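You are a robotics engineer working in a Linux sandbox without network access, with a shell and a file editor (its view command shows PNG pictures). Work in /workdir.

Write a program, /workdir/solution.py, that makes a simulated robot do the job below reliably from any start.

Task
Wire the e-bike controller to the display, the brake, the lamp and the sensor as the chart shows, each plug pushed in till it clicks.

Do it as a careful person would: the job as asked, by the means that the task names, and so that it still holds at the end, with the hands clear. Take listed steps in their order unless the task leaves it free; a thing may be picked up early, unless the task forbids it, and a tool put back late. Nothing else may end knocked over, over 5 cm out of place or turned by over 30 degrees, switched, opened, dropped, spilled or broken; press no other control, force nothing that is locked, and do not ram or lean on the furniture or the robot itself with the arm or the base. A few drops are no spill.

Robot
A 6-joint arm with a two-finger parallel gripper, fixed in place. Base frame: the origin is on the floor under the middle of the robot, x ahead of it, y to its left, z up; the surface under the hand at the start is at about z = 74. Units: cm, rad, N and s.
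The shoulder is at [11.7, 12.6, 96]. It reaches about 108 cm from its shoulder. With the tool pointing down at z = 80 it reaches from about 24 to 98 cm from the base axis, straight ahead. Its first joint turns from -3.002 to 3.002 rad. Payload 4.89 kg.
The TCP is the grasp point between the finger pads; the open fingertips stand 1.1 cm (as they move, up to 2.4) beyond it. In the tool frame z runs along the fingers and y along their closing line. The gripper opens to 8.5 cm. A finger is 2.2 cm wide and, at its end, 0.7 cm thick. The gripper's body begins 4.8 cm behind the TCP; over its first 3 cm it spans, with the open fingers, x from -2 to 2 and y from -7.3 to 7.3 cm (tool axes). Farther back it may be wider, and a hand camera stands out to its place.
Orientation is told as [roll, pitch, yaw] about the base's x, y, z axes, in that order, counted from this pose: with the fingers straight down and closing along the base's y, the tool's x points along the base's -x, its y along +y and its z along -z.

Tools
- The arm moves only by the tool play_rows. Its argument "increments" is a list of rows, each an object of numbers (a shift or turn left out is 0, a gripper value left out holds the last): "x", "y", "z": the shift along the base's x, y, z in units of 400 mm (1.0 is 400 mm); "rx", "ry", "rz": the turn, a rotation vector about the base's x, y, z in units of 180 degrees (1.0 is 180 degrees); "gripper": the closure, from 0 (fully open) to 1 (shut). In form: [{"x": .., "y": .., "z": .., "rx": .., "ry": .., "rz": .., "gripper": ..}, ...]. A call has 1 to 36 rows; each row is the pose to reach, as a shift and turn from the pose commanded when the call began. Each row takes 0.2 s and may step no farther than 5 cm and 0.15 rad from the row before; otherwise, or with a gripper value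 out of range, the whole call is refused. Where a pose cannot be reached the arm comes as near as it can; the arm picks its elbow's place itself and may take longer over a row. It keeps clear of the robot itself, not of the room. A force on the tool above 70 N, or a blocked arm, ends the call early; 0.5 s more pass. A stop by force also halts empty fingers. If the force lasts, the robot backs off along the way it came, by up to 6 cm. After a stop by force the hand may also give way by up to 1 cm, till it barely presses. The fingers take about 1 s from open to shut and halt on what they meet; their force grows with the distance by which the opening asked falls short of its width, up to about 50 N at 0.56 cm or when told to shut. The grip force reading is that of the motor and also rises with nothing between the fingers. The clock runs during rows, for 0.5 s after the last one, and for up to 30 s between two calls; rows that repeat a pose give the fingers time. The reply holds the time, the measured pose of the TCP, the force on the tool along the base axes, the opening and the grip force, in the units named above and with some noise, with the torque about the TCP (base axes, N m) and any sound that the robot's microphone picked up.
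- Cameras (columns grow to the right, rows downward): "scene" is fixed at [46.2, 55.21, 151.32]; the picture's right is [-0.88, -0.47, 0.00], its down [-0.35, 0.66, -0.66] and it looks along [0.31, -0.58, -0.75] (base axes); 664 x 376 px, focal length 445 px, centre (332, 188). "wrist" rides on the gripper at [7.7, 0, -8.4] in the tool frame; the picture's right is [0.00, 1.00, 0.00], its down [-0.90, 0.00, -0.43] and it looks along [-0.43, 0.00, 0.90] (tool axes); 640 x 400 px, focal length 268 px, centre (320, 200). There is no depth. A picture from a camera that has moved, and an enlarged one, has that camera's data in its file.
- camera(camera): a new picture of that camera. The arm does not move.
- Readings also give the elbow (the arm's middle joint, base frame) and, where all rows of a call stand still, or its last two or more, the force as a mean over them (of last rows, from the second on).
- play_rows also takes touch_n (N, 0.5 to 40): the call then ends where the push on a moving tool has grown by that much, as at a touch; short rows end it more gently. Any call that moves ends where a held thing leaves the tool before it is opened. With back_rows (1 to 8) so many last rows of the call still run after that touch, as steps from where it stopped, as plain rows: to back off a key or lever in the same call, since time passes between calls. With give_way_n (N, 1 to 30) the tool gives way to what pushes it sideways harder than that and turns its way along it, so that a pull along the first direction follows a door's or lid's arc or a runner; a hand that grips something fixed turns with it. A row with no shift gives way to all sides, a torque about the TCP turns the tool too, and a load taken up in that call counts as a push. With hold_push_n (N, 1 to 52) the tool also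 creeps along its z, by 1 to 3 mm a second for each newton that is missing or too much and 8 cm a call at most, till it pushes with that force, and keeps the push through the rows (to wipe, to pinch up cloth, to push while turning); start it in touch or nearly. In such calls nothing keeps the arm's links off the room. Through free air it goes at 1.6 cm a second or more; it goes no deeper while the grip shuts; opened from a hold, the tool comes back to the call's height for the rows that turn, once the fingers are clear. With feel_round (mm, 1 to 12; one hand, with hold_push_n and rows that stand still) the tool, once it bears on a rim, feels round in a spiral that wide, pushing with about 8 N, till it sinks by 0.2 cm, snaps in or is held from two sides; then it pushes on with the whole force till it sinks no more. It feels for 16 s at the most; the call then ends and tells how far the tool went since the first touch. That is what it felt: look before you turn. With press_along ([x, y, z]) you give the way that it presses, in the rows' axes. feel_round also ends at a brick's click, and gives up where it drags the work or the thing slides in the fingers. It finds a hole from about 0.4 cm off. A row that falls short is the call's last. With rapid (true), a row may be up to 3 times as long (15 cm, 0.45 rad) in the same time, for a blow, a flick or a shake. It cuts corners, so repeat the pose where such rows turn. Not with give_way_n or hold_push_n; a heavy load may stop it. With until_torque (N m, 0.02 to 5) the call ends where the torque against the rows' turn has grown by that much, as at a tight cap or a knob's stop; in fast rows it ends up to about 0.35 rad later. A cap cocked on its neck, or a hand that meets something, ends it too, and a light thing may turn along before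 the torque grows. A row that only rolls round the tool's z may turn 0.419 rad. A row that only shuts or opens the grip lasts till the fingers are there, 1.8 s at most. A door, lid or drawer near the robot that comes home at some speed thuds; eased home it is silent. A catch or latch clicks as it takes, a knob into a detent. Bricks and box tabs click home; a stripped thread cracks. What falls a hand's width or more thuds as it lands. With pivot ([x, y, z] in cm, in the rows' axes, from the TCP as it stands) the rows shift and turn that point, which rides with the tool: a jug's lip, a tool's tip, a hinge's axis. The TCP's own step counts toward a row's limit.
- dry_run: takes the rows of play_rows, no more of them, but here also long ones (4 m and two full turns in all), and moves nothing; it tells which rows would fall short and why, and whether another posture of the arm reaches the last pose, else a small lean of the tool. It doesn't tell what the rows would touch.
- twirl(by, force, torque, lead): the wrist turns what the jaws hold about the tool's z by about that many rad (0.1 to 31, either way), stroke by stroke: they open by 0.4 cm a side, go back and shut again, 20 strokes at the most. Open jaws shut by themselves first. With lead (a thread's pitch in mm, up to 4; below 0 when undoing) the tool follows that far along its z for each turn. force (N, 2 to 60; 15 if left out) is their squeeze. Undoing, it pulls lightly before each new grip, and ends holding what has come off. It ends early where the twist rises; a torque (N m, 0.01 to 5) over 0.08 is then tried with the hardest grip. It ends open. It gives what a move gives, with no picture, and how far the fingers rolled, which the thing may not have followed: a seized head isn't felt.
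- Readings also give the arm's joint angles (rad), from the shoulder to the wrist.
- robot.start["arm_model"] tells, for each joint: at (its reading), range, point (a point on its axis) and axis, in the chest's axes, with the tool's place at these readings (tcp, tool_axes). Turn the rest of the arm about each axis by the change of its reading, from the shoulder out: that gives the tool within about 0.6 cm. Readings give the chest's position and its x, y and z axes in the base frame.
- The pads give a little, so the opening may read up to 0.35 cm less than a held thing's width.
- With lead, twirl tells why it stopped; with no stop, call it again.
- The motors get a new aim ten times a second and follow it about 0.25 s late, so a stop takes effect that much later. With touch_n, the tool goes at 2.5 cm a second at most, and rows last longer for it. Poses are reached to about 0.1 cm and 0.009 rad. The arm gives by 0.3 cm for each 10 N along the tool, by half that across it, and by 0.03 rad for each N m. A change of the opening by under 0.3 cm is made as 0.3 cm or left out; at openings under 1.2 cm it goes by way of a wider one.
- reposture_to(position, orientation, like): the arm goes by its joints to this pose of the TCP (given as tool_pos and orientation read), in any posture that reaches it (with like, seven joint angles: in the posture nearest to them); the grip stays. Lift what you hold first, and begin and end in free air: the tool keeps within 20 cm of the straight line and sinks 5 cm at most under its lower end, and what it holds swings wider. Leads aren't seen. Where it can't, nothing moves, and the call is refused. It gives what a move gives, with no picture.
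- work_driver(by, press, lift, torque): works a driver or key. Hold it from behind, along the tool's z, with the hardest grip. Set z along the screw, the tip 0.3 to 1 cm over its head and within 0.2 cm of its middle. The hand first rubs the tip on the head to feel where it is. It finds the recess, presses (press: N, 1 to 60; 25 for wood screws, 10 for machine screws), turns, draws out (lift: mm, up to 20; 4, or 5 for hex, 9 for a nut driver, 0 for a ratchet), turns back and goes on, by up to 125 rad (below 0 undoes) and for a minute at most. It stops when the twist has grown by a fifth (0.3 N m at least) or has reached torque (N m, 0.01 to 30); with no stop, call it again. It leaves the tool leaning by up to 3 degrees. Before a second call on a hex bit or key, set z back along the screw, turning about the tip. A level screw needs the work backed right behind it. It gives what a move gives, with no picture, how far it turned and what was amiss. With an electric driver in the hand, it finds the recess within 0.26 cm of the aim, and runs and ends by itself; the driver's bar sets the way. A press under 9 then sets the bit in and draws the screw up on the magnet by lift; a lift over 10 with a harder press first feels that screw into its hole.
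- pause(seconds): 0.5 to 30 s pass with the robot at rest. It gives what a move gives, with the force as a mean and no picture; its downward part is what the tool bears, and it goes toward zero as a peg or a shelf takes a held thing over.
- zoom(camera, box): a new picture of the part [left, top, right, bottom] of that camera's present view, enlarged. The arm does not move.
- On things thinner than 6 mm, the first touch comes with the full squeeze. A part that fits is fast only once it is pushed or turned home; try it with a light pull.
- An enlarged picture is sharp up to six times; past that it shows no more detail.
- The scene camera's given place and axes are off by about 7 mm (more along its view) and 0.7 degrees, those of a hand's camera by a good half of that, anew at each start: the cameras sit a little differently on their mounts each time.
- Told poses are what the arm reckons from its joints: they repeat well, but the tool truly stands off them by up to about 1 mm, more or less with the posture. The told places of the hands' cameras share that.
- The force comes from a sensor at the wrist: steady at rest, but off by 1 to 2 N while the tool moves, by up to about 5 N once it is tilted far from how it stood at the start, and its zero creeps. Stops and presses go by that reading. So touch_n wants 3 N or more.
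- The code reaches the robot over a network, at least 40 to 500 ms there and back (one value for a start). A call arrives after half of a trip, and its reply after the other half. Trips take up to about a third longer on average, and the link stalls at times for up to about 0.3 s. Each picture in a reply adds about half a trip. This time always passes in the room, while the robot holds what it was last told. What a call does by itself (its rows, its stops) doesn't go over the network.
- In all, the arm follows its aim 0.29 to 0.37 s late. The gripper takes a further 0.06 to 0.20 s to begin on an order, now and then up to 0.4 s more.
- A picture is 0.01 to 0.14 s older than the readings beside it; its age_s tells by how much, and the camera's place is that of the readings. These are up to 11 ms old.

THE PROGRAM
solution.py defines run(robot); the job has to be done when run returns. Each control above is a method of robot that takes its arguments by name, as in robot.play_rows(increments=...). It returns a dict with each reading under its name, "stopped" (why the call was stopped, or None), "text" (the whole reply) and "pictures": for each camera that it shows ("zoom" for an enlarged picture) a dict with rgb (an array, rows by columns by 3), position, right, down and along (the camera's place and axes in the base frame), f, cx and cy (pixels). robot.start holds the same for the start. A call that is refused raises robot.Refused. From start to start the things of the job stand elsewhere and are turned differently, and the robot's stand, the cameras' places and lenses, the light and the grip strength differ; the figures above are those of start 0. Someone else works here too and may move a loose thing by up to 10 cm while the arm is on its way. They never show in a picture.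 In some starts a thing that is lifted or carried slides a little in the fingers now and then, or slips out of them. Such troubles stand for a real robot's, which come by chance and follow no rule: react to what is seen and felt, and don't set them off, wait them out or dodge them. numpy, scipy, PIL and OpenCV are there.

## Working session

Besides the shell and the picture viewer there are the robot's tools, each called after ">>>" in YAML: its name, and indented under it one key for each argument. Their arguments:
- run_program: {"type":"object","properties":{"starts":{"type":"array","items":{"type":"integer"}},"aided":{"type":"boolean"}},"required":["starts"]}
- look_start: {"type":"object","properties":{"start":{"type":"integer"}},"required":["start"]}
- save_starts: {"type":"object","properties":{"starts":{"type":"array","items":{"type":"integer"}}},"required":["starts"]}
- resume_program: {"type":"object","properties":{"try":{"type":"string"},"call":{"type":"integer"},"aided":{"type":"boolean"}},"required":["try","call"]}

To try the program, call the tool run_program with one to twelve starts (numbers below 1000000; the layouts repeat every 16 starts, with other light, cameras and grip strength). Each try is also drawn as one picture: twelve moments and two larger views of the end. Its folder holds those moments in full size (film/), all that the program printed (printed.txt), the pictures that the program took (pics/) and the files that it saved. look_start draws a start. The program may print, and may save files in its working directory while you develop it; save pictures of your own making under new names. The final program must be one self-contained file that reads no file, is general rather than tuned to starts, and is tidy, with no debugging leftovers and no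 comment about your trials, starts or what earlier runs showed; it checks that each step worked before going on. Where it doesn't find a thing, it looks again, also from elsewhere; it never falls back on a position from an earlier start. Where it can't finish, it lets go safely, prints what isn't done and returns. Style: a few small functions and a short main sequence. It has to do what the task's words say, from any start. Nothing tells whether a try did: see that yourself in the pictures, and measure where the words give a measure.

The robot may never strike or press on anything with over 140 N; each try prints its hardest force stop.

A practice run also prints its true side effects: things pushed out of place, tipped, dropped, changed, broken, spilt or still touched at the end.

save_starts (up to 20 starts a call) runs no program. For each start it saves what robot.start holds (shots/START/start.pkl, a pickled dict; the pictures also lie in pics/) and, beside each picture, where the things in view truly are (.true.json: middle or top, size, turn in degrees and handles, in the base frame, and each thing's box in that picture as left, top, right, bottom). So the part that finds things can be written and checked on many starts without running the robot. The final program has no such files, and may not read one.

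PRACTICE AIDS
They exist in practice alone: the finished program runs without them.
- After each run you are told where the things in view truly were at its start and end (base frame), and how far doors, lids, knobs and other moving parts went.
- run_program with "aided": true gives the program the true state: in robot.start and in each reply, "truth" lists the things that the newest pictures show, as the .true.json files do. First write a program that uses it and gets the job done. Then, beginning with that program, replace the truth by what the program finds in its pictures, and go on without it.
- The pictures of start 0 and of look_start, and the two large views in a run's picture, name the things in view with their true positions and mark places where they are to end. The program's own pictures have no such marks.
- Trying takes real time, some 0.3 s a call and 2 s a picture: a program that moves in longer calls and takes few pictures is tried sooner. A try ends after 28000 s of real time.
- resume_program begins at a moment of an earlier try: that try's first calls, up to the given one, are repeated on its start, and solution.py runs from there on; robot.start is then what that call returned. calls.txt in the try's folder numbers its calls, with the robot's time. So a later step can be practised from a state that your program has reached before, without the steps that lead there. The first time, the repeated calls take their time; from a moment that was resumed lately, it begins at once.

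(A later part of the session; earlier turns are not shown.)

View /workdir/runs/008_start2/film.png

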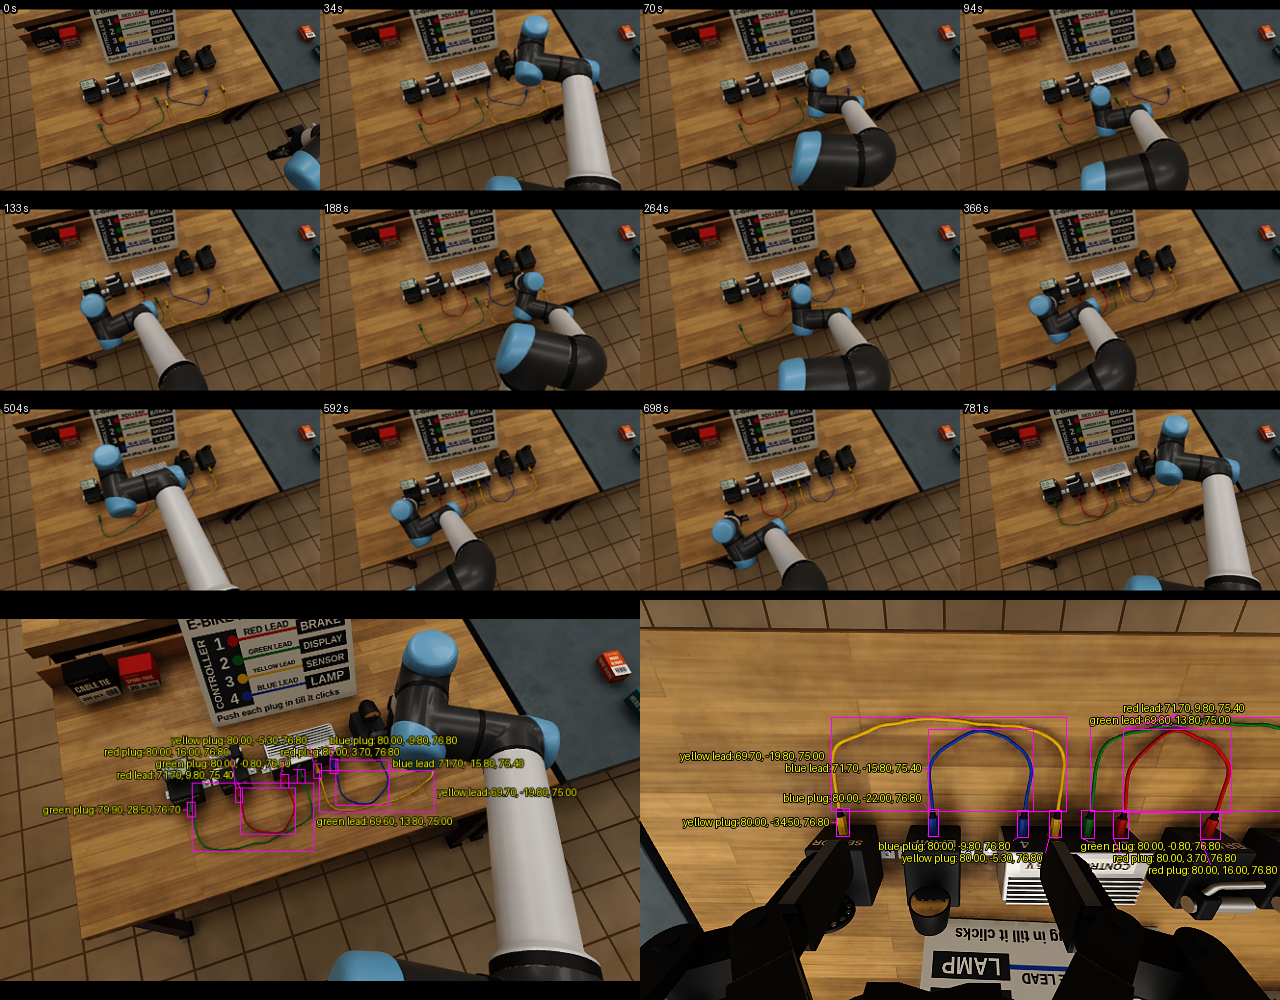

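```bash
cd /workdir && cut -c1-200 runs/008_start2/log.txt | tail -32; echo; echo ==== 15; grep -E "DO|push|LAY|EVENT" runs/008_start15/log.txt | cut -c1-150 | head -70
```

```text
405   seated? red 16.00 (1.00 0.00)
405   spot red [81.43 3.10 74.67] 0.00 1.62 (TRUE [-1.43 0.60 2.13] 1 91)
405   spot red [81.43 16.15 74.67] 0.00 1.60 (TRUE [-1.43 -0.15 2.13] 0 91)
405   seated? green -0.75 (1.00 0.00)
405   seated? green 28.52 (0.00 0.00)
405   spot green [73.48 28.60 74.67] 0.00 1.94 (TRUE [-0.28 -0.10 -0.07] -2 90)
405   spot green [81.28 -1.70 74.67] 0.00 1.77 (TRUE [-1.28 0.90 2.13] 0 91)
405 JOBS (((green 1) 2.28 False))
405 DO (green 1) 743.00
409   refine [73.13 28.54 74.67] -0.97 0.04 (TRUE [-0.28 -0.10 -0.07] -2 90)
410   grasp 0.00 [0.00 0.00 -0.04] [0.00 -0.45 0.00] 2.30
413   closed True [0.02 -0.04 0.03] 1.29 48.00 (-0.10 1.40 -0.20)
414   marks green ((-4.10 1) (-2.76 -1) (-1.28 1) (-1.20 -1) (-1.12 1) (1.72 -1)) at [73.13 28.50 74.67] [-0.15 -0.34 -0.99] (TRUE [0.07 -0.10 -0.07] -2 90) 1.29
418   marks green ((-4.08 1) (-2.76 -1) (-1.30 1) (1.78 -1)) at [75.31 28.53 76.87] [0.00 0.06 0.00] (TRUE [0.09 -0.03 0.03] -1 90) 1.29
420   push (0 0.05 0) snap [-0.22 0.03 -0.11] stopped in row 18: the fo 1.29
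425   seated? red 3.75 (1.00 0.00)
425   seated? red 16.00 (1.00 0.00)
425   spot red [81.28 3.10 74.67] 0.00 1.66 (TRUE [-1.28 0.60 2.13] 1 91)
425   spot red [81.28 16.30 74.67] 0.00 1.65 (TRUE [-1.28 -0.30 2.13] 0 91)
425   seated? green -0.75 (1.00 0.00)
425   seated? green 28.52 (1.00 0.00)
425   spot green [81.13 29.50 74.67] 0.00 1.79 (TRUE [-1.23 -1.00 2.03] 0 92)
425   spot green [81.28 -1.70 74.67] 0.00 1.73 (TRUE [-1.28 0.90 2.13] 0 91)
427   seated? yellow -5.25 (1.00 0.00)
427   seated? yellow -34.48 (1.00 0.00)
427   spot yellow [77.53 -4.60 74.67] -165.00 1.70 (TRUE [2.47 -0.70 2.13] 0 91)
427   spot yellow [81.28 -4.15 74.67] 7.50 1.63 (TRUE [-1.28 -1.15 2.13] 0 91)
427   spot yellow [81.28 -35.50 74.67] 0.00 1.61 (TRUE [-1.28 1.00 2.13] 0 91)
427   seated? blue -9.75 (1.00 0.00)
427   seated? blue -22.00 (1.00 0.00)
427   spot blue [81.28 -22.30 74.67] 0.00 1.80 (TRUE [-1.28 0.30 2.13] 0 90)
427   spot blue [81.28 -9.10 74.67] 0.00 1.75 (TRUE [-1.28 -0.70 2.13] 0 90)

==== 15
 29 DO (red 0) 41.80
 44   push (0 0.05 0) snap [-0.11 -0.04 -0.04] stopped in row 19: the fo 1.27
 51 DO (red 1) 84.90
 66   push (0 0.05 0) snap [-0.08 -0.05 -0.04] stopped in row 20: the fo 1.27
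 73 DO (yellow 0) 128.80
 88   push (0 0.05 0) snap [-0.09 -0.03 -0.01] stopped in row 20: the fo 1.27
 95 DO (blue 0) 170.90
110   push (0 0.05 0) snap [-0.14 -0.05 -0.04] stopped in row 19: the fo 1.27
117 DO (yellow 1) 212.30
132   push (0 0.05 0) snap [-0.12 -0.04 -0.02] stopped in row 20: the fo 1.27
139 DO (blue 1) 254.40
154   push (0 0.05 0) snap [-0.09 -0.03 -0.01] stopped in row 21: the fo 1.27
159 DO (green 1) 290.50
174   push (0 0.05 0) None [-0.62 -0.00 -0.16] stopped in row 16: the fo 1.27
176   push (0 0.20 0) None [-1.06 0.09 0.23] stopped in row 13: the fo 1.27
178   push (0 -0.12 0) None [-0.51 -0.06 -0.23] stopped in row 16: the fo 1.27
180   push (0 0.05 0.06) None [-0.54 -0.01 -0.09] stopped in row 17: the fo 1.27
182   push (0 0.05 -0.06) None [-0.55 0.03 0.31] stopped in row 17: the fo 1.27
183   LAY
191 DO (green 0) 352.20
206   push (0 0.05 0) snap [-0.11 -0.06 -0.03] stopped in row 20: the fo 1.27
211 DO (green 1) 385.70
226   push (0 0.05 0) None [-0.57 -0.02 -0.07] stopped in row 17: the fo 1.27
228   push (0 0.20 0) None [-0.55 -0.03 0.13] stopped in row 16: the fo 1.27
230   push (0 -0.12 0) None [-1.01 -0.02 -0.12] stopped in row 13: the fo 1.27
232   push (0 0.05 0.06) None [-0.54 -0.03 -0.33] stopped in row 16: the fo 1.27
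234   push (0 0.05 -0.06) None [-0.54 -0.03 0.20] stopped in row 17: the fo 1.27
235   LAY
243 DO (green 1) 447.10
258   push (0 0.05 0) None [-0.59 -0.04 -0.07] stopped in row 17: the fo 1.27
260   push (0 0.20 0) None [-0.59 -0.03 0.02] stopped in row 16: the fo 1.27
262   push (0 -0.12 0) None [-0.53 -0.03 -0.36] stopped in row 17: the fo 1.27
264   push (0 0.05 0.06) None [-0.85 0.06 -0.28] stopped in row 15: the fo 1.27
266   push (0 0.05 -0.06) None [-0.82 0.02 0.11] stopped in row 15: the fo 1.27
267   LAY
275 DO (green 1) 508.70
290   push (0 0.05 0) None [-0.58 -0.03 -0.17] stopped in row 17: the fo 1.27
292   push (0 0.20 0) None [-1.02 0.06 0.36] stopped in row 13: the fo 1.27
294   push (0 -0.12 0) None [-0.50 0.00 -0.23] stopped in row 16: the fo 1.27
296   push (0 0.05 0.06) None [-0.46 -0.02 -0.19] stopped in row 18: the fo 1.27
298   push (0 0.05 -0.06) None [-0.44 0.00 0.07] stopped in row 17: the fo 1.27
299   LAY
307 DO (green 1) 570.80
322   push (0 0.05 0) None [-0.54 -0.02 -0.00] stopped in row 16: the fo 1.27
324   push (0 0.20 0) None [-0.57 -0.02 0.03] stopped in row 16: the fo 1.27
326   push (0 -0.12 0) None [-0.61 -0.00 -0.19] stopped in row 14: the fo 1.27
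328   push (0 0.05 0.06) None [-0.57 -0.03 -0.35] stopped in row 18: the fo 1.27
330   push (0 0.05 -0.06) None [-0.56 -0.02 0.29] stopped in row 16: the fo 1.27
331   LAY
339 DO (green 1) 633.00
354   push (0 0.05 0) None [-0.55 0.01 -0.14] stopped in row 17: the fo 1.27
356   push (0 0.20 0) None [-1.01 0.01 0.34] stopped in row 13: the fo 1.27
358   push (0 -0.12 0) None [-0.46 -0.01 -0.27] stopped in row 17: the fo 1.27
360   push (0 0.05 0.06) None [-0.46 -0.01 -0.20] stopped in row 17: the fo 1.27
362   push (0 0.05 -0.06) None [-0.47 -0.01 0.33] stopped in row 17: the fo 1.27
363   LAY
371 DO (green 1) 695.50
386   push (0 0.05 0) None [-0.60 0.01 -0.07] stopped in row 16: the fo 1.32
388   push (0 0.20 0) None [-0.60 -0.02 0.04] stopped in row 16: the fo 1.27
390   push (0 -0.12 0) None [-0.62 0.01 -0.23] stopped in row 14: the fo 1.27
392   push (0 0.05 0.06) None [-0.56 -0.03 -0.40] stopped in row 18: the fo 1.27
394   push (0 0.05 -0.06) None [-0.48 -0.01 -0.11] stopped in row 17: the fo 1.27
395   LAY
403 DO (green 1) 758.00
418   push (0 0.05 0) None [-0.54 0.00 -0.20] stopped in row 17: the fo 1.27
420   push (0 0.20 0) None [-0.57 -0.02 0.22] stopped in row 16: the fo 1.27
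422   push (0 -0.12 0) None [-1.06 0.02 -0.19] stopped in row 13: the fo 1.27
424   push (0 0.05 0.06) None [-0.51 -0.04 -0.35] stopped in row 16: the fo 1.27
426   push (0 0.05 -0.06) None [-0.45 -0.04 -0.04] stopped in row 17: the fo 1.27
427   LAY
```

```bash
cd /workdir && grep -E "JOBS|DO|push|LAY|EVENT|grasp|closed|dry" runs/008_start12/log.txt | cut -c1-190 | head -120
```

```text
 29 JOBS (((yellow 0) 0.16 False) ((yellow 1) 0.78 False) ((blue 0) 2.38 True) ((blue 1) 0.12 False) ((red 0) 0.10 False) ((red 1) 0.12 False) ((green 0) 0.16 False) ((green 1) 1.91 True))
 29 DO (red 0) 47.80
 34   grasp 0.00 [0.00 0.00 -0.04] [0.00 -0.45 -0.00] 2.30
 37   closed True [0.03 0.01 0.03] 1.28 50.00 (-1.40 -0.60 0.00)
 44   push (0 0.05 0) snap [-0.18 0.04 -0.02] stopped in row 19: the fo 1.28
 51 JOBS (((red 1) 0.12 False) ((green 0) 0.16 False) ((green 1) 0.18 False) ((yellow 0) 0.23 False) ((yellow 1) 0.78 False) ((blue 0) 2.39 True) ((blue 1) 0.12 False))
 51 DO (red 1) 93.50
 56   grasp 0.00 [0.00 0.00 -0.04] [0.00 -0.45 0.00] 2.30
 59   closed True [-0.02 0.05 0.00] 1.28 49.60 (-0.30 -0.70 0.70)
 66   push (0 0.05 0) snap [-0.10 0.02 -0.01] stopped in row 19: the fo 1.28
 73 JOBS (((green 0) 0.16 False) ((green 1) 0.18 False) ((yellow 0) 0.24 False) ((yellow 1) 0.78 False) ((blue 0) 2.40 True) ((blue 1) 0.12 False))
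 73 DO (blue 1) 141.80
 78   grasp 0.13 [0.00 0.00 -0.04] [0.00 -0.45 0.00] 2.30
 81   closed True [-0.01 -0.01 -0.03] 1.28 49.90 (-1.30 0.30 0.10)
 88   push (0 0.05 0) snap [-0.06 0.02 -0.07] stopped in row 20: the fo 1.28
 95 JOBS (((yellow 0) 1.32 False) ((yellow 1) 0.90 False) ((blue 0) 10.10 True) ((green 0) 0.16 False) ((green 1) 0.18 False))
 95 DO (green 0) 188.60
100   grasp 0.00 [0.00 0.00 -0.04] [0.00 -0.45 0.00] 2.30
103   closed True [0.06 0.06 -0.01] 1.28 49.50 (-1.00 -0.70 1.70)
110   push (0 0.05 0) snap [-0.12 0.01 -0.05] stopped in row 19: the fo 1.28
117 JOBS (((green 1) 0.18 False) ((yellow 0) 1.42 False) ((yellow 1) 0.90 False) ((blue 0) 10.10 True))
117 DO (green 1) 233.60
122   grasp 0.00 [0.00 0.00 -0.04] [-0.00 -0.45 0.00] 2.30
125   closed True [-0.02 0.05 0.03] 1.28 49.20 (0.00 -1.30 1.40)
132   push (0 0.05 0) snap [-0.16 0.04 -0.02] stopped in row 19: the fo 1.28
137 JOBS (((yellow 0) 1.36 False) ((yellow 1) 0.90 False) ((blue 0) 10.10 True))
137 DO (yellow 1) 273.50
142   grasp 0.60 [-1.00 0.00 -0.04] [0.00 -0.45 0.00] 2.30
145   closed True [0.05 -0.00 -0.00] 1.28 49.90 (-0.90 -0.60 0.50)
145   LAY
153 JOBS (((yellow 0) 1.64 False) ((yellow 1) 0.48 False) ((blue 0) 10.10 True))
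153 DO (yellow 1) 303.90
158   grasp 0.00 [0.00 0.00 -0.04] [0.00 -0.45 0.00] 2.30
161   closed True [0.02 0.01 -0.01] 1.28 50.10 (-0.90 -1.20 0.90)
168   push (0 0.05 0) snap [-0.07 0.04 -0.03] stopped in row 19: the fo 1.28
173 JOBS (((yellow 0) 1.82 False) ((blue 0) 10.10 True))
173 DO (yellow 0) 340.80
178   grasp 1.42 [0.00 0.00 -0.04] [0.00 -0.45 0.00] 2.30
180     EVENT None stopped in row 12: the force on the tool changed by as much as was asked; the commanded pose now lies on the r (88.43 -17.22 77.00) (-0.90 -0.60 0.20)
181   closed False [0.04 0.00 0.28] 1.28 49.60 (-1.50 -1.70 2.10)
188   push (0 0.05 0) snap [-0.08 0.03 -0.04] stopped in row 20: the fo 1.28
193 JOBS (((blue 0) 9.10 False))
193 DO (blue 0) 378.40
197 JOBS (((blue 0) 9.40 False))
197 DO (blue 0) 386.60
201 JOBS (((blue 0) 9.70 False))
201 DO (blue 0) 394.80
205 JOBS (((blue 0) 10.00 False))
205 DO (blue 0) 402.90
209 JOBS (((blue 0) 10.30 False))
209 DO (blue 0) 411.10
213 JOBS (((blue 0) 10.60 False))
213 DO (blue 0) 419.20
217 JOBS (((blue 0) 10.90 False))
217 DO (blue 0) 427.40
221 JOBS (((blue 0) 11.20 False))
221 DO (blue 0) 435.40
225 JOBS (((blue 0) 11.50 False))
225 DO (blue 0) 443.40
229 JOBS (((blue 0) 11.80 False))
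229 DO (blue 0) 451.20
233 JOBS (((blue 0) 12.10 False))
233 DO (blue 0) 459.30
237 JOBS (((blue 0) 12.40 False))
237 DO (blue 0) 467.20
241 JOBS (((blue 0) 12.70 False))
241 DO (blue 0) 475.10
245 JOBS (((blue 0) 13.00 False))
245 DO (blue 0) 483.10
249 JOBS (((blue 0) 13.30 False))
249 DO (blue 0) 491.10
253 JOBS (((blue 0) 13.60 False))
253 DO (blue 0) 498.90
257 JOBS (((blue 0) 13.90 False))
257 DO (blue 0) 506.90
261 JOBS (((blue 0) 14.20 False))
261 DO (blue 0) 514.90
265 JOBS (((blue 0) 14.50 False))
265 DO (blue 0) 522.90
269 JOBS (((blue 0) 14.80 False))
269 DO (blue 0) 530.90
273 JOBS (((blue 0) 15.10 False))
273 DO (blue 0) 539.00
277 JOBS (((blue 0) 15.40 False))
277 DO (blue 0) 547.00
```

```bash
cd /workdir && sed -n 193,198p runs/008_start2/calls.txt | cut -c1-400; ls runs/008_start2/pics | sed -n 1,200p | tr '\n' ' ' | cut -c1-1500; ls runs/008_start2; cat mont.py
```

```text
193 339.5 s play_rows
194 339.6 s zoom
195 341.7 s play_rows
196 345.7 s play_rows
197 347.1 s play_rows
198 351.1 s play_rows
000_scene.json 000_scene.png 000_wrist.json 000_wrist.png 002_zoom.json 002_zoom.png 005_zoom.json 005_zoom.png 007_zoom.json 007_zoom.png 009_zoom.json 009_zoom.png 012_zoom.json 012_zoom.png 015_zoom.json 015_zoom.png 017_zoom.json 017_zoom.png 019_zoom.json 019_zoom.png 022_zoom.json 022_zoom.png 024_zoom.json 024_zoom.png 027_zoom.json 027_zoom.png 029_zoom.json 029_zoom.png 033_zoom.json 033_zoom.png 036_zoom.json 036_zoom.png 041_zoom.json 041_zoom.png 047_zoom.json 047_zoom.png 053_zoom.json 053_zoom.png 062_zoom.json 062_zoom.png 065_zoom.json 065_zoom.png 070_zoom.json 070_zoom.png 077_zoom.json 077_zoom.png 082_zoom.json 082_zoom.png 091_zoom.json 091_zoom.png 094_zoom.json 094_zoom.png 099_zoom.json 099_zoom.png 105_zoom.json 105_zoom.png 109_zoom.json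 109_zoom.png 118_zoom.json 118_zoom.png 121_zoom.json 121_zoom.png 125_zoom.json 125_zoom.png 131_zoom.json 131_zoom.png 136_zoom.json 136_zoom.png 144_zoom.json 144_zoom.png 146_zoom.json 146_zoom.png 151_zoom.json 151_zoom.png 156_zoom.json 156_zoom.png 161_zoom.json 161_zoom.png 169_zoom.json 169_zoom.png 171_zoom.json 171_zoom.png 176_zoom.json 176_zoom.png 181_zoom.json 181_zoom.png 186_zoom.json 186_zoom.png 194_zoom.json 194_zoom.png 196_zoom.json 196_zoom.png 200_zoom.json 200_zoom.png 206_zoom.json 206_zoom.png 210_zoom.json 210_zoom.png 218_zoom.json 218_zoom.png 222_zoom.json 222_zoom.png 228_zoom.json 228_zoom.png 232_zoom.json 232_zoom.png 253_zoom.json 253_zoom.png 258_zoom.json 258_zoom.png 263_zoom.js
calls.txt
film
film.png
log.txt
pics
printed.txt
solution.py
import sys
from PIL import Image
out=sys.argv[1];cols=int(sys.argv[2]);fs=sys.argv[3:]
ims=[Image.open(f).convert('RGB') for f in fs]
w=max(i.width for i in ims);h=max(i.height for i in ims)
M=Image.new('RGB',(w*cols,h*((len(ims)+cols-1)//cols)))
for k,i in enumerate(ims):M.paste(i,(k%cols*w,k//cols*h))
M.save(out)
```

```bash
cd /workdir && cat > solution.py <<'EOF'
import numpy as np
def run(robot):
    def show(r): print(np.round(r['tool_pos'],2), r['wrist_force'], r['wrist_torque'], r.get('heard'), (r['stopped'] or '')[:20])
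    show(robot.start)
    r=robot.play_rows(increments=[{'x':0.4/40},{'x':0.8/40},{'x':0.8/40}]); show(r)
    for i in range(10):
        r=robot.play_rows(increments=[{'x':0.12/40}]*3); show(r)
        if r['stopped'] or abs(r['wrist_force'][0])>45 or r.get('heard'): break
    robot.camera(camera='wrist'); robot.zoom(camera='scene',box=[120,100,300,210])
EOF
```

```text
(no output)
```

>>> resume_program:
  try: "008_start2"
  call: 195

```text
start 2: the program ran to its end; ended at 357 s after 13 calls; force stops 0; side effects: eh green b is still touched; picture: runs/009_start2/film.png
truly, at the start (base frame, cm): green lead middle [61.1, 12.1, 74.3]; green plug middle [73.2, -1.8, 74.6], turned -81.0 degrees; green plug middle [68.2, 29.1, 74.6], turned -81.0 degrees; red lead middle [69.8, 16.9, 74.3]; red plug middle [77.5, 7.4, 74.6], turned -85.0 degrees; red plug middle [75.7, 27.6, 74.6], turned -85.0 degrees; blue lead middle [68.1, -16.1, 74.3]; blue plug middle [79.1, -10.7, 74.6], turned -120.0 degrees; blue plug middle [68.9, -28.3, 74.6], turned -120.0 degrees; yellow lead middle [59.0, -21.5, 74.2]; yellow plug middle [69.4, -6.2, 74.6], turned -92.0 degrees; yellow plug middle [68.2, -37.4, 74.6], turned -92.0 degrees
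truly, at the end (base frame, cm): green lead middle [69.4, 13.7, 75.1]; green plug middle [80.0, -0.8, 76.8], turned -90.0 degrees; green plug middle [79.5, 28.5, 76.8], turned -90.0 degrees; red lead middle [71.7, 9.8, 75.4]; red plug middle [80.0, 3.7, 76.8], turned -89.0 degrees; red plug middle [80.0, 16.0, 76.8], turned -90.0 degrees; blue lead middle [71.7, -15.8, 75.4]; blue plug middle [80.0, -9.8, 76.8], turned -90.0 degrees; blue plug middle [80.0, -22.0, 76.8], turned -90.0 degrees; yellow lead middle [69.7, -19.8, 75.0]; yellow plug middle [80.0, -5.3, 76.8], turned -90.0 degrees; yellow plug middle [80.0, -34.5, 76.8], turned -90.0 degrees
[77.36 28.44 79.04] [-0.3, 1.0, -1.2] [-0.2, -0.11, -0.09] None 
[78.1  28.52 78.95] [-3.5, 1.2, -0.9] [-0.19, -0.09, -0.09] None 
[78.17 28.52 78.92] [-6.1, 0.3, -0.2] [-0.2, -0.04, -0.11] None 
[78.23 28.55 78.95] [-8.8, 0.9, -0.9] [-0.24, 0.09, -0.1] None 
[78.26 28.55 78.93] [-10.3, 0.6, 0.5] [-0.25, 0.02, -0.13] None 
[78.29 28.53 78.94] [-12.2, 1.4, -0.5] [-0.28, 0.05, -0.12] None 
[78.38 28.5  78.96] [-12.9, 1.0, -0.1] [-0.23, 0.07, -0.11] None 
[78.38 28.5  78.96] [-16.0, 1.2, 1.9] [-0.25, 0.09, -0.12] None 
[78.43 28.53 78.95] [-18.2, -0.5, 2.5] [-0.22, 0.14, -0.12] None 
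[78.46 28.53 78.91] [-22.0, -0.6, 1.8] [-0.19, 0.2, -0.12] None 
[78.52 28.52 78.93] [-24.1, -0.3, 1.4] [-0.21, 0.28, -0.11] None 
[78.54 28.52 78.92] [-25.4, -0.7, 1.8] [-0.16, 0.35, -0.1] None
```

```bash
cd /workdir && cat > solution.py <<'EOF'
import numpy as np
def run(robot):
    def show(r): print(np.round(r['tool_pos'],2), r['wrist_force'], r['wrist_torque'][1], r.get('heard'), (r['stopped'] or '')[:20])
    r=robot.play_rows(increments=[{'x':0.4/40},{'x':0.8/40},{'x':1.2/40},{'x':1.6/40},{'x':1.9/40},{'x':1.9/40}]); show(r)
    for i in range(12):
        r=robot.play_rows(increments=[{'x':0.15/40}]*3); show(r)
        if r['stopped'] or abs(r['wrist_force'][0])>55 or r.get('heard'): break
    robot.camera(camera='wrist')
EOF
```

```text
(no output)
```

>>> resume_program:
  try: "008_start2"
  call: 195

```text
start 2: the program ran to its end; ended at 361 s after 14 calls; force stops 0; side effects: eh green b is still touched; picture: runs/010_start2/film.png
truly, at the start (base frame, cm): green lead middle [61.1, 12.1, 74.3]; green plug middle [73.2, -1.8, 74.6], turned -81.0 degrees; green plug middle [68.2, 29.1, 74.6], turned -81.0 degrees; red lead middle [69.8, 16.9, 74.3]; red plug middle [77.5, 7.4, 74.6], turned -85.0 degrees; red plug middle [75.7, 27.6, 74.6], turned -85.0 degrees; blue lead middle [68.1, -16.1, 74.3]; blue plug middle [79.1, -10.7, 74.6], turned -120.0 degrees; blue plug middle [68.9, -28.3, 74.6], turned -120.0 degrees; yellow lead middle [59.0, -21.5, 74.2]; yellow plug middle [69.4, -6.2, 74.6], turned -92.0 degrees; yellow plug middle [68.2, -37.4, 74.6], turned -92.0 degrees
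truly, at the end (base frame, cm): green lead middle [69.5, 13.7, 75.0]; green plug middle [80.0, -0.8, 76.8], turned -90.0 degrees; green plug middle [79.7, 28.5, 76.6], turned -90.0 degrees; red lead middle [71.7, 9.8, 75.4]; red plug middle [80.0, 3.7, 76.8], turned -89.0 degrees; red plug middle [80.0, 16.0, 76.8], turned -90.0 degrees; blue lead middle [71.7, -15.8, 75.4]; blue plug middle [80.0, -9.8, 76.8], turned -90.0 degrees; blue plug middle [80.0, -22.0, 76.8], turned -90.0 degrees; yellow lead middle [69.7, -19.8, 75.0]; yellow plug middle [80.0, -5.3, 76.8], turned -90.0 degrees; yellow plug middle [80.0, -34.5, 76.8], turned -90.0 degrees; wiring chart middle [111.0, -3.6, 87.3], turned -93.0 degrees
[78.53 28.56 78.93] [-23.0, -0.9, 1.3] 0.28 None 
[78.62 28.55 78.91] [-27.3, -2.1, 1.9] 0.39 None 
[78.68 28.55 78.86] [-30.2, -1.7, 0.9] 0.45 None 
[78.72 28.53 78.84] [-30.5, -1.6, 0.2] 0.46 None 
[78.81 28.53 78.76] [-30.7, -1.0, -0.5] 0.48 None 
[79.   28.55 78.71] [-32.4, -2.4, -0.4] 0.54 None 
[79.06 28.53 78.67] [-33.2, -3.3, -0.7] 0.59 None 
[79.16 28.55 78.65] [-34.9, -3.3, -0.8] 0.6 None 
[79.39 28.53 78.64] [-35.1, -2.7, -1.2] 0.54 None 
[79.5  28.54 78.64] [-35.1, -3.1, -2.2] 0.6 None 
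[79.56 28.55 78.66] [-37.9, -2.8, -1.2] 0.64 None 
[79.56 28.55 78.66] [-40.3, -3.2, 0.9] 0.68 None 
[79.57 28.55 78.67] [-47.1, -4.7, 2.0] 0.67 None
```

```bash
cd /workdir && cat > solution.py <<'EOF'
import numpy as np
def run(robot):
    def show(r): print(np.round(r['tool_pos'],2), r['wrist_force'], r['wrist_torque'][1], r.get('heard'), (r['stopped'] or '')[:20])
    r=robot.play_rows(increments=[{'x':0.4/40},{'x':0.8/40},{'x':0.8/40}]); show(r)
    for i in range(12):
        r=robot.play_rows(increments=[{'x':0.15/40}]*3); show(r)
        if r['stopped'] or abs(r['wrist_force'][0])>35 or r.get('heard'): break
EOF
```

```text
(no output)
```

>>> resume_program:
  try: "008_start2"
  call: 87

```text
start 2: the program ran to its end; ended at 161 s after 9 calls; force stops 0; side effects: eh red b is still touched; picture: runs/011_start2/film.png
truly, at the start (base frame, cm): green lead middle [61.1, 12.1, 74.3]; green plug middle [73.2, -1.8, 74.6], turned -81.0 degrees; green plug middle [68.2, 29.1, 74.6], turned -81.0 degrees; red lead middle [69.8, 16.9, 74.3]; red plug middle [77.5, 7.4, 74.6], turned -85.0 degrees; red plug middle [75.7, 27.6, 74.6], turned -85.0 degrees; blue lead middle [68.1, -16.1, 74.3]; blue plug middle [79.1, -10.7, 74.6], turned -120.0 degrees; blue plug middle [68.9, -28.3, 74.6], turned -120.0 degrees; yellow lead middle [59.0, -21.5, 74.2]; yellow plug middle [69.4, -6.2, 74.6], turned -92.0 degrees; yellow plug middle [68.2, -37.4, 74.6], turned -92.0 degrees
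truly, at the end (base frame, cm): green lead middle [61.1, 12.1, 74.3]; green plug middle [73.2, -1.8, 74.6], turned -81.0 degrees; green plug middle [68.2, 29.1, 74.6], turned -81.0 degrees; red lead middle [71.7, 9.8, 75.5]; red plug middle [80.0, 3.7, 76.8], turned -89.0 degrees; red plug middle [80.0, 16.0, 76.8], turned -90.0 degrees; blue lead middle [68.4, -18.0, 75.0]; blue plug middle [80.0, -9.8, 76.8], turned -90.0 degrees; blue plug middle [69.1, -29.5, 74.7], turned -111.0 degrees; yellow lead middle [59.0, -21.5, 74.2]; yellow plug middle [68.2, -37.4, 74.6], turned -92.0 degrees; wiring chart middle [111.0, -3.6, 87.3], turned -93.0 degrees
[78.11 16.06 78.99] [-3.8, 0.7, -0.9] -0.07 None 
[78.22 16.05 78.93] [-6.3, 0.5, 0.0] 0.05 None 
[78.24 16.05 78.95] [-9.1, -0.1, -0.5] 0.1 None 
[78.32 16.02 78.98] [-9.7, 0.0, 0.0] 0.09 None 
[78.43 15.99 79.  ] [-14.7, -0.8, 0.5] 0.14 None 
[78.46 16.   78.99] [-16.5, -0.7, 2.2] 0.15 None 
[78.52 16.04 79.  ] [-19.9, -0.3, 2.6] 0.21 None 
[78.56 16.04 79.  ] [-22.6, -1.3, 1.5] 0.31 None 
[78.88 16.02 78.97] [-17.0, -0.3, 2.2] 0.2 snap
```

>>> resume_program:
  try: "008_start15"
  call: 43

```text
start 15: the program ran to its end; ended at 79 s after 9 calls; force stops 0; side effects: eh red a is still touched; picture: runs/012_start15/film.png
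truly, at the start (base frame, cm): green lead middle [61.7, 25.8, 74.3]; green plug middle [72.2, 10.7, 74.6], turned -87.0 degrees; green plug middle [70.7, 41.9, 74.6], turned -87.0 degrees; red lead middle [65.7, 30.3, 74.3]; red plug middle [69.3, 18.6, 74.6], turned -107.0 degrees; red plug middle [75.2, 38.0, 74.6], turned -107.0 degrees; blue lead middle [61.0, -8.6, 74.3]; blue plug middle [68.0, 1.4, 74.7], turned -91.0 degrees; blue plug middle [67.6, -18.9, 74.6], turned -91.0 degrees; yellow lead middle [69.2, -13.1, 74.3]; yellow plug middle [79.1, -0.3, 74.6], turned -105.0 degrees; yellow plug middle [70.8, -30.4, 74.6], turned -105.0 degrees
truly, at the end (base frame, cm): green lead middle [61.7, 25.8, 74.3]; green plug middle [72.2, 10.7, 74.6], turned -87.0 degrees; green plug middle [70.7, 41.9, 74.6], turned -87.0 degrees; red lead middle [71.1, 23.7, 75.0]; red plug middle [79.9, 13.8, 76.8], turned -90.0 degrees; red plug middle [74.4, 36.1, 74.7], turned -69.0 degrees; blue lead middle [61.0, -8.6, 74.3]; blue plug middle [68.0, 1.4, 74.7], turned -91.0 degrees; blue plug middle [67.6, -18.9, 74.6], turned -91.0 degrees; yellow lead middle [69.2, -13.1, 74.3]; yellow plug middle [79.1, -0.3, 74.6], turned -105.0 degrees; yellow plug middle [70.8, -30.4, 74.6], turned -105.0 degrees; wiring chart middle [110.2, 10.3, 87.3], turned -82.0 degrees
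[78.18 13.85 78.94] [-4.0, 0.2, -0.9] -0.02 None 
[78.29 13.85 78.97] [-6.4, -0.7, -1.1] 0.09 None 
[78.31 13.85 78.97] [-9.3, -1.0, 0.3] 0.05 None 
[78.42 13.83 78.99] [-10.8, -1.2, 1.2] 0.09 None 
[78.47 13.82 78.99] [-14.0, -0.9, 1.4] 0.07 None 
[78.51 13.82 78.97] [-16.7, -1.2, 2.0] 0.13 None 
[78.58 13.81 78.97] [-20.0, -1.7, 2.8] 0.22 None 
[78.62 13.81 78.95] [-21.3, -1.3, 3.0] 0.19 None 
[78.93 13.81 78.97] [-17.6, -1.5, 1.1] 0.2 snap
```

```bash
cd /workdir && ls runs/008_start2/pics/*.png | sed -n '28,34p' && python3 mont.py /tmp/m.png 2 $(ls runs/008_start2/pics/*.png | sed -n '17,20p')
```

```text
runs/008_start2/pics/105_zoom.png
runs/008_start2/pics/109_zoom.png
runs/008_start2/pics/118_zoom.png
runs/008_start2/pics/121_zoom.png
runs/008_start2/pics/125_zoom.png
runs/008_start2/pics/131_zoom.png
runs/008_start2/pics/136_zoom.png
```

View /tmp/m.png

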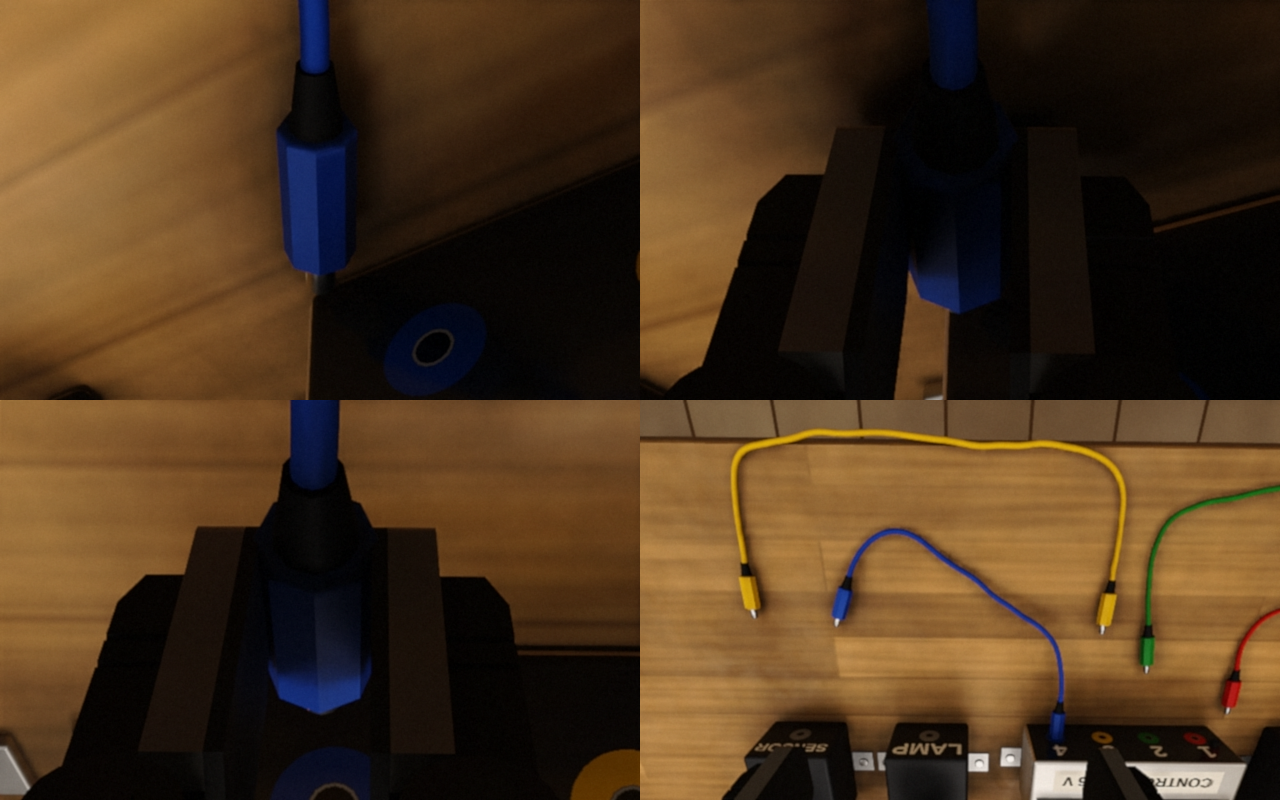

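```bash
cd /workdir
cat > solution.py <<'EOF'
import numpy as np
def run(robot):
    def show(r): print(np.round(r['tool_pos'],2), r['wrist_force'], r['wrist_torque'][1], r['opening'], r.get('heard'), (r['stopped'] or '')[:20], [(np.round(t['centre'],2).tolist(),t['yaw'],t['tilt']) for t in r.get('truth',[]) if t['name']=='green plug' and t['centre'][1]>20])
    def look(): show(robot.zoom(camera='wrist',box=[240,130,400,230]))
    r=robot.play_rows(increments=[{'x':0.4/40},{'x':0.8/40},{'x':1.2/40},{'x':1.6/40},{'x':1.9/40},{'x':1.9/40}]); show(r)
    look()
    r=robot.play_rows(increments=[{'x':-0.9/40}]*3); show(r)
    r=robot.play_rows(increments=[{'gripper':1-2.0/8.5}]*3); show(r)
    look()
    r=robot.play_rows(increments=[{'x':-1.3/40},{'x':-2.6/40,'z':-0.3/40},{'x':-2.6/40,'z':-0.5/40}]); show(r)
    look()
    r=robot.play_rows(increments=[{'gripper':1-0.85/8.5}]*4); show(r)
    look()
    for i in range(14):
        r=robot.play_rows(increments=[{'x':0.2/40}]*3); show(r)
        if r['stopped'] or abs(r['wrist_force'][0])>55 or r.get('heard'): break
    look()
EOF
```

```text
(no output)
```

>>> resume_program:
  try: "008_start2"
  call: 195
  aided: true

```text
start 2: the program crashed; ended at 344 s after 2 calls; force stops 0; side effects: eh green b is still touched; picture: runs/013_start2/film.png
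truly, at the start (base frame, cm): green lead middle [61.1, 12.1, 74.3]; green plug middle [73.2, -1.8, 74.6], turned -81.0 degrees; green plug middle [68.2, 29.1, 74.6], turned -81.0 degrees; red lead middle [69.8, 16.9, 74.3]; red plug middle [77.5, 7.4, 74.6], turned -85.0 degrees; red plug middle [75.7, 27.6, 74.6], turned -85.0 degrees; blue lead middle [68.1, -16.1, 74.3]; blue plug middle [79.1, -10.7, 74.6], turned -120.0 degrees; blue plug middle [68.9, -28.3, 74.6], turned -120.0 degrees; yellow lead middle [59.0, -21.5, 74.2]; yellow plug middle [69.4, -6.2, 74.6], turned -92.0 degrees; yellow plug middle [68.2, -37.4, 74.6], turned -92.0 degrees
truly, at the end (base frame, cm): green lead middle [69.4, 13.7, 75.1]; green plug middle [80.0, -0.8, 76.8], turned -90.0 degrees; green plug middle [79.5, 28.5, 76.8], turned -90.0 degrees; red lead middle [71.7, 9.8, 75.4]; red plug middle [80.0, 3.7, 76.8], turned -89.0 degrees; red plug middle [80.0, 16.0, 76.8], turned -90.0 degrees; blue lead middle [71.7, -15.8, 75.4]; blue plug middle [80.0, -9.8, 76.8], turned -90.0 degrees; blue plug middle [80.0, -22.0, 76.8], turned -90.0 degrees; yellow lead middle [69.7, -19.8, 75.0]; yellow plug middle [80.0, -5.3, 76.8], turned -90.0 degrees; yellow plug middle [80.0, -34.5, 76.8], turned -90.0 degrees
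[78.53 28.56 78.93] [-23.0, -0.9, 1.3] 0.28 1.29 None  [([79.5, 28.5, 76.8], -90.0, 90)]
Traceback (most recent call last):
  File "solution.py", line 6, in run
    look()
    ~~~~^^
  File "solution.py", line 4, in look
    def look(): show(robot.zoom(camera='wrist',box=[240,130,400,230]))
                ~~~~^^^^^^^^^^^^^^^^^^^^^^^^^^^^^^^^^^^^^^^^^^^^^^^^^^
  File "solution.py", line 3, in show
    def show(r): print(np.round(r['tool_pos'],2), r['wrist_force'], r['wrist_torque'][1], r['opening'], r.get('heard'), (r['stopped'] or '')[:20], [(np.round(t['centre'],2).tolist(),t['yaw'],t['tilt']) for t in r.get('truth',[]) if t['name']=='green plug' and t['centre'][1]>20])
                                ~^^^^^^^^^^^^
KeyError: 'tool_pos'
```

```bash
cd /workdir && sed -i 's/def look(): show(robot.zoom(camera=.wrist.,box=\[240,130,400,230\]))/def look(): robot.zoom(camera="wrist",box=[240,130,400,230])["pictures"]["zoom"]["rgb"].sum()/' solution.py && grep -n "def look" solution.py
```

```text
4:    def look(): robot.zoom(camera="wrist",box=[240,130,400,230])["pictures"]["zoom"]["rgb"].sum()
```

>>> resume_program:
  try: "008_start2"
  call: 195
  aided: true

```text
start 2: the program ran to its end; ended at 370 s after 23 calls; force stops 0; side effects: eh green b is still touched; picture: runs/014_start2/film.png
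truly, at the start (base frame, cm): green lead middle [61.1, 12.1, 74.3]; green plug middle [73.2, -1.8, 74.6], turned -81.0 degrees; green plug middle [68.2, 29.1, 74.6], turned -81.0 degrees; red lead middle [69.8, 16.9, 74.3]; red plug middle [77.5, 7.4, 74.6], turned -85.0 degrees; red plug middle [75.7, 27.6, 74.6], turned -85.0 degrees; blue lead middle [68.1, -16.1, 74.3]; blue plug middle [79.1, -10.7, 74.6], turned -120.0 degrees; blue plug middle [68.9, -28.3, 74.6], turned -120.0 degrees; yellow lead middle [59.0, -21.5, 74.2]; yellow plug middle [69.4, -6.2, 74.6], turned -92.0 degrees; yellow plug middle [68.2, -37.4, 74.6], turned -92.0 degrees
truly, at the end (base frame, cm): green lead middle [69.5, 13.8, 74.8]; green plug middle [80.0, -0.8, 76.8], turned -90.0 degrees; green plug middle [79.6, 28.5, 76.4], turned -91.0 degrees; red lead middle [71.7, 9.8, 75.4]; red plug middle [80.0, 3.7, 76.8], turned -89.0 degrees; red plug middle [80.0, 16.0, 76.8], turned -90.0 degrees; blue lead middle [71.7, -15.8, 75.4]; blue plug middle [80.0, -9.8, 76.8], turned -90.0 degrees; blue plug middle [80.0, -22.0, 76.8], turned -90.0 degrees; yellow lead middle [69.7, -19.8, 75.0]; yellow plug middle [80.0, -5.3, 76.8], turned -90.0 degrees; yellow plug middle [80.0, -34.5, 76.8], turned -90.0 degrees
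[78.53 28.56 78.93] [-23.0, -0.9, 1.3] 0.28 1.29 None  [([79.5, 28.5, 76.8], -90.0, 90)]
[78.45 28.5  78.88] [2.4, 2.9, -3.9] -0.12 1.29 None  [([79.5, 28.5, 76.8], -90.0, 91)]
[78.45 28.51 78.88] [-0.6, 1.3, -1.0] -0.16 2.03 None  [([79.5, 28.5, 76.8], -90.0, 91)]
[75.82 28.53 78.47] [-0.4, 1.1, -0.5] -0.08 2.03 None  [([79.5, 28.5, 76.8], -90.0, 91)]
[75.82 28.53 78.46] [-0.3, 1.0, -0.6] -0.09 0.88 None  [([79.5, 28.5, 76.8], -90.0, 91)]
[76.01 28.44 78.47] [-0.9, 1.0, -0.2] -0.14 0.88 None  [([79.5, 28.5, 76.7], -90.0, 91)]
[76.15 28.51 78.49] [-1.3, 1.2, -0.8] -0.21 0.88 None  [([79.5, 28.5, 76.7], -90.0, 91)]
[76.18 28.55 78.47] [-6.1, 0.8, -0.1] -0.07 0.88 None  [([79.5, 28.5, 76.7], -90.0, 92)]
[76.24 28.51 78.38] [-12.4, 1.3, -0.5] 0.03 0.84 None  [([79.5, 28.5, 76.7], -90.0, 93)]
[76.26 28.54 78.36] [-16.3, 0.0, -0.6] 0.1 0.84 None  [([79.5, 28.5, 76.6], -90.0, 94)]
[76.27 28.57 78.31] [-21.2, 0.5, -0.5] 0.19 0.84 None  [([79.5, 28.5, 76.6], -91.0, 95)]
[76.3  28.58 78.23] [-26.7, -0.5, -1.7] 0.31 0.84 None  [([79.5, 28.5, 76.5], -91.0, 97)]
[76.35 28.57 78.13] [-32.1, 0.1, -3.3] 0.44 0.84 None  [([79.6, 28.5, 76.5], -91.0, 98)]
[76.4  28.54 78.09] [-34.4, 0.3, -4.0] 0.51 0.84 None  [([79.6, 28.5, 76.5], -90.0, 100)]
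[76.47 28.58 77.97] [-38.6, -0.9, -5.0] 0.6 0.88 None  [([79.6, 28.5, 76.4], -91.0, 102)]
[76.49 28.58 77.95] [-44.0, -0.2, -3.3] 0.65 0.88 None  [([79.6, 28.5, 76.4], -91.0, 102)]
[76.5  28.59 77.97] [-50.1, -1.2, -3.7] 0.8 0.88 None  [([79.6, 28.5, 76.4], -91.0, 102)]
[76.51 28.59 77.97] [-57.5, -3.0, -0.8] 0.83 0.88 None  [([79.6, 28.5, 76.4], -91.0, 102)]
```

```bash
cd /workdir && cat > solution.py <<'EOF'
import numpy as np
def run(robot):
    def show(r): print(np.round(r['tool_pos'],2), r['orientation'][1], r['wrist_force'], r['wrist_torque'][1], r['opening'], r.get('heard'), (r['stopped'] or '')[:20], [(np.round(t['centre'],2).tolist(),t['yaw'],t['tilt']) for t in r.get('truth',[]) if t['name']=='green plug' and t['centre'][1]>20])
    p0=np.array(robot.start['tool_pos'])-[0,0,.05]
    r=robot.play_rows(increments=[{'x':0.4/40},{'x':0.8/40},{'x':0.8/40}]); show(r)
    for i in range(14):
        e=p0-r['tool_pos']
        r=robot.play_rows(increments=[{'x':0.2/40,'y':0.7*e[1]/40,'z':(0.7*e[2]+0.035)/40}]*3); show(r)
        if r['stopped'] or abs(r['wrist_force'][0])>55 or r.get('heard'): break
EOF
```

```text
(no output)
```

>>> resume_program:
  try: "008_start2"
  call: 195
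  aided: true

```text
start 2: the program ran to its end; ended at 356 s after 10 calls; force stops 0; side effects: eh green b is still touched; picture: runs/015_start2/film.png
truly, at the start (base frame, cm): green lead middle [61.1, 12.1, 74.3]; green plug middle [73.2, -1.8, 74.6], turned -81.0 degrees; green plug middle [68.2, 29.1, 74.6], turned -81.0 degrees; red lead middle [69.8, 16.9, 74.3]; red plug middle [77.5, 7.4, 74.6], turned -85.0 degrees; red plug middle [75.7, 27.6, 74.6], turned -85.0 degrees; blue lead middle [68.1, -16.1, 74.3]; blue plug middle [79.1, -10.7, 74.6], turned -120.0 degrees; blue plug middle [68.9, -28.3, 74.6], turned -120.0 degrees; yellow lead middle [59.0, -21.5, 74.2]; yellow plug middle [69.4, -6.2, 74.6], turned -92.0 degrees; yellow plug middle [68.2, -37.4, 74.6], turned -92.0 degrees
truly, at the end (base frame, cm): green lead middle [69.6, 13.7, 75.3]; green plug middle [80.0, -0.8, 76.8], turned -90.0 degrees; green plug middle [80.0, 28.5, 76.9], turned -89.0 degrees; red lead middle [71.7, 9.8, 75.4]; red plug middle [80.0, 3.7, 76.8], turned -89.0 degrees; red plug middle [80.0, 16.0, 76.8], turned -90.0 degrees; blue lead middle [71.7, -15.8, 75.4]; blue plug middle [80.0, -9.8, 76.8], turned -90.0 degrees; blue plug middle [80.0, -22.0, 76.8], turned -90.0 degrees; yellow lead middle [69.7, -19.8, 75.0]; yellow plug middle [80.0, -5.3, 76.8], turned -90.0 degrees; yellow plug middle [80.0, -34.5, 76.8], turned -90.0 degrees; wiring chart middle [111.0, -3.6, 87.3], turned -93.0 degrees
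[78.1  28.52 78.95] -0.445 [-3.5, 1.2, -0.9] -0.09 1.29 None  [([79.1, 28.5, 76.8], -90.0, 90)]
[78.19 28.47 78.97] -0.44 [-6.9, 1.7, -0.9] 0.06 1.29 None  [([79.2, 28.4, 76.8], -90.0, 90)]
[78.27 28.49 79.  ] -0.436 [-10.8, 1.0, -0.6] 0.13 1.29 None  [([79.3, 28.4, 76.9], -90.0, 89)]
[78.33 28.49 79.01] -0.435 [-13.4, 1.5, -0.1] 0.16 1.29 None  [([79.3, 28.4, 76.9], -90.0, 89)]
[78.43 28.52 78.98] -0.43 [-16.7, 2.6, -1.3] 0.24 1.29 None  [([79.4, 28.5, 76.8], -90.0, 89)]
[78.5  28.49 78.98] -0.424 [-21.6, 2.3, -0.8] 0.31 1.29 None  [([79.5, 28.5, 76.8], -90.0, 89)]
[78.55 28.49 78.99] -0.423 [-24.9, 2.5, -0.3] 0.4 1.29 None  [([79.5, 28.5, 76.9], -90.0, 89)]
[78.62 28.51 79.02] -0.415 [-28.6, 2.7, -1.6] 0.45 1.29 None  [([79.6, 28.5, 76.9], -90.0, 88)]
[78.63 28.5  79.03] -0.412 [-33.9, 2.8, -1.0] 0.53 1.29 None  [([79.6, 28.5, 76.9], -89.0, 88)]
[79.04 28.46 79.07] -0.419 [-28.6, 4.6, -0.4] 0.38 1.29 snap  [([80.0, 28.5, 76.9], -89.0, 87)]
```

>>> resume_program:
  try: "008_start15"
  call: 173
  aided: true

```text
start 15: the program ran to its end; ended at 329 s after 11 calls; force stops 0; side effects: eh green b is still touched; picture: runs/016_start15/film.png
truly, at the start (base frame, cm): green lead middle [61.7, 25.8, 74.3]; green plug middle [72.2, 10.7, 74.6], turned -87.0 degrees; green plug middle [70.7, 41.9, 74.6], turned -87.0 degrees; red lead middle [65.7, 30.3, 74.3]; red plug middle [69.3, 18.6, 74.6], turned -107.0 degrees; red plug middle [75.2, 38.0, 74.6], turned -107.0 degrees; blue lead middle [61.0, -8.6, 74.3]; blue plug middle [68.0, 1.4, 74.7], turned -91.0 degrees; blue plug middle [67.6, -18.9, 74.6], turned -91.0 degrees; yellow lead middle [69.2, -13.1, 74.3]; yellow plug middle [79.1, -0.3, 74.6], turned -105.0 degrees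; yellow plug middle [70.8, -30.4, 74.6], turned -105.0 degrees
truly, at the end (base frame, cm): green lead middle [65.8, 25.0, 74.7]; green plug middle [72.2, 10.6, 74.7], turned -86.0 degrees; green plug middle [80.0, 38.5, 76.8], turned -91.0 degrees; red lead middle [71.7, 19.8, 75.4]; red plug middle [80.0, 13.7, 76.8], turned -90.0 degrees; red plug middle [80.0, 26.0, 76.8], turned -91.0 degrees; blue lead middle [71.7, -5.8, 75.4]; blue plug middle [80.0, 0.3, 76.8], turned -90.0 degrees; blue plug middle [80.0, -12.0, 76.8], turned -90.0 degrees; yellow lead middle [73.7, -9.1, 75.1]; yellow plug middle [80.0, 4.7, 76.8], turned -90.0 degrees; yellow plug middle [80.0, -24.5, 76.8], turned -90.0 degrees; wiring chart middle [110.2, 10.3, 87.3], turned -82.0 degrees
[78.12 38.65 78.98] -0.449 [-6.1, -0.8, 0.3] 0.05 1.27 None  [([79.2, 38.6, 76.8], -89.0, 90)]
[78.19 38.62 78.98] -0.443 [-9.7, -0.7, 0.2] 0.11 1.27 None  [([79.2, 38.6, 76.8], -89.0, 90)]
[78.24 38.59 78.98] -0.44 [-14.1, -1.1, 1.4] 0.23 1.27 None  [([79.2, 38.6, 76.8], -89.0, 89)]
[78.43 38.56 78.96] -0.438 [-16.6, -3.3, 0.8] 0.19 1.27 None  [([79.4, 38.5, 76.8], -91.0, 90)]
[78.48 38.57 78.97] -0.436 [-20.2, -4.9, 1.5] 0.24 1.27 None  [([79.5, 38.5, 76.8], -91.0, 90)]
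[78.55 38.57 78.98] -0.433 [-24.1, -5.5, 1.9] 0.32 1.27 None  [([79.5, 38.5, 76.8], -91.0, 90)]
[78.61 38.58 78.94] -0.428 [-28.2, -5.6, 2.8] 0.41 1.27 None  [([79.6, 38.5, 76.7], -91.0, 91)]
[78.67 38.62 78.83] -0.424 [-31.1, -6.1, 2.8] 0.51 1.27 None  [([79.6, 38.5, 76.7], -91.0, 93)]
[78.8  38.59 78.69] -0.417 [-34.2, -5.6, -0.8] 0.66 1.27 None  [([79.6, 38.5, 76.6], -91.0, 96)]
[78.87 38.58 78.72] -0.412 [-35.0, -5.6, -3.5] 0.73 1.27 None  [([79.6, 38.5, 76.6], -91.0, 96)]
[79.38 38.58 78.91] -0.419 [-26.6, -3.8, -3.9] 0.62 1.27 snap  [([80.0, 38.5, 76.8], -91.0, 91)]
```

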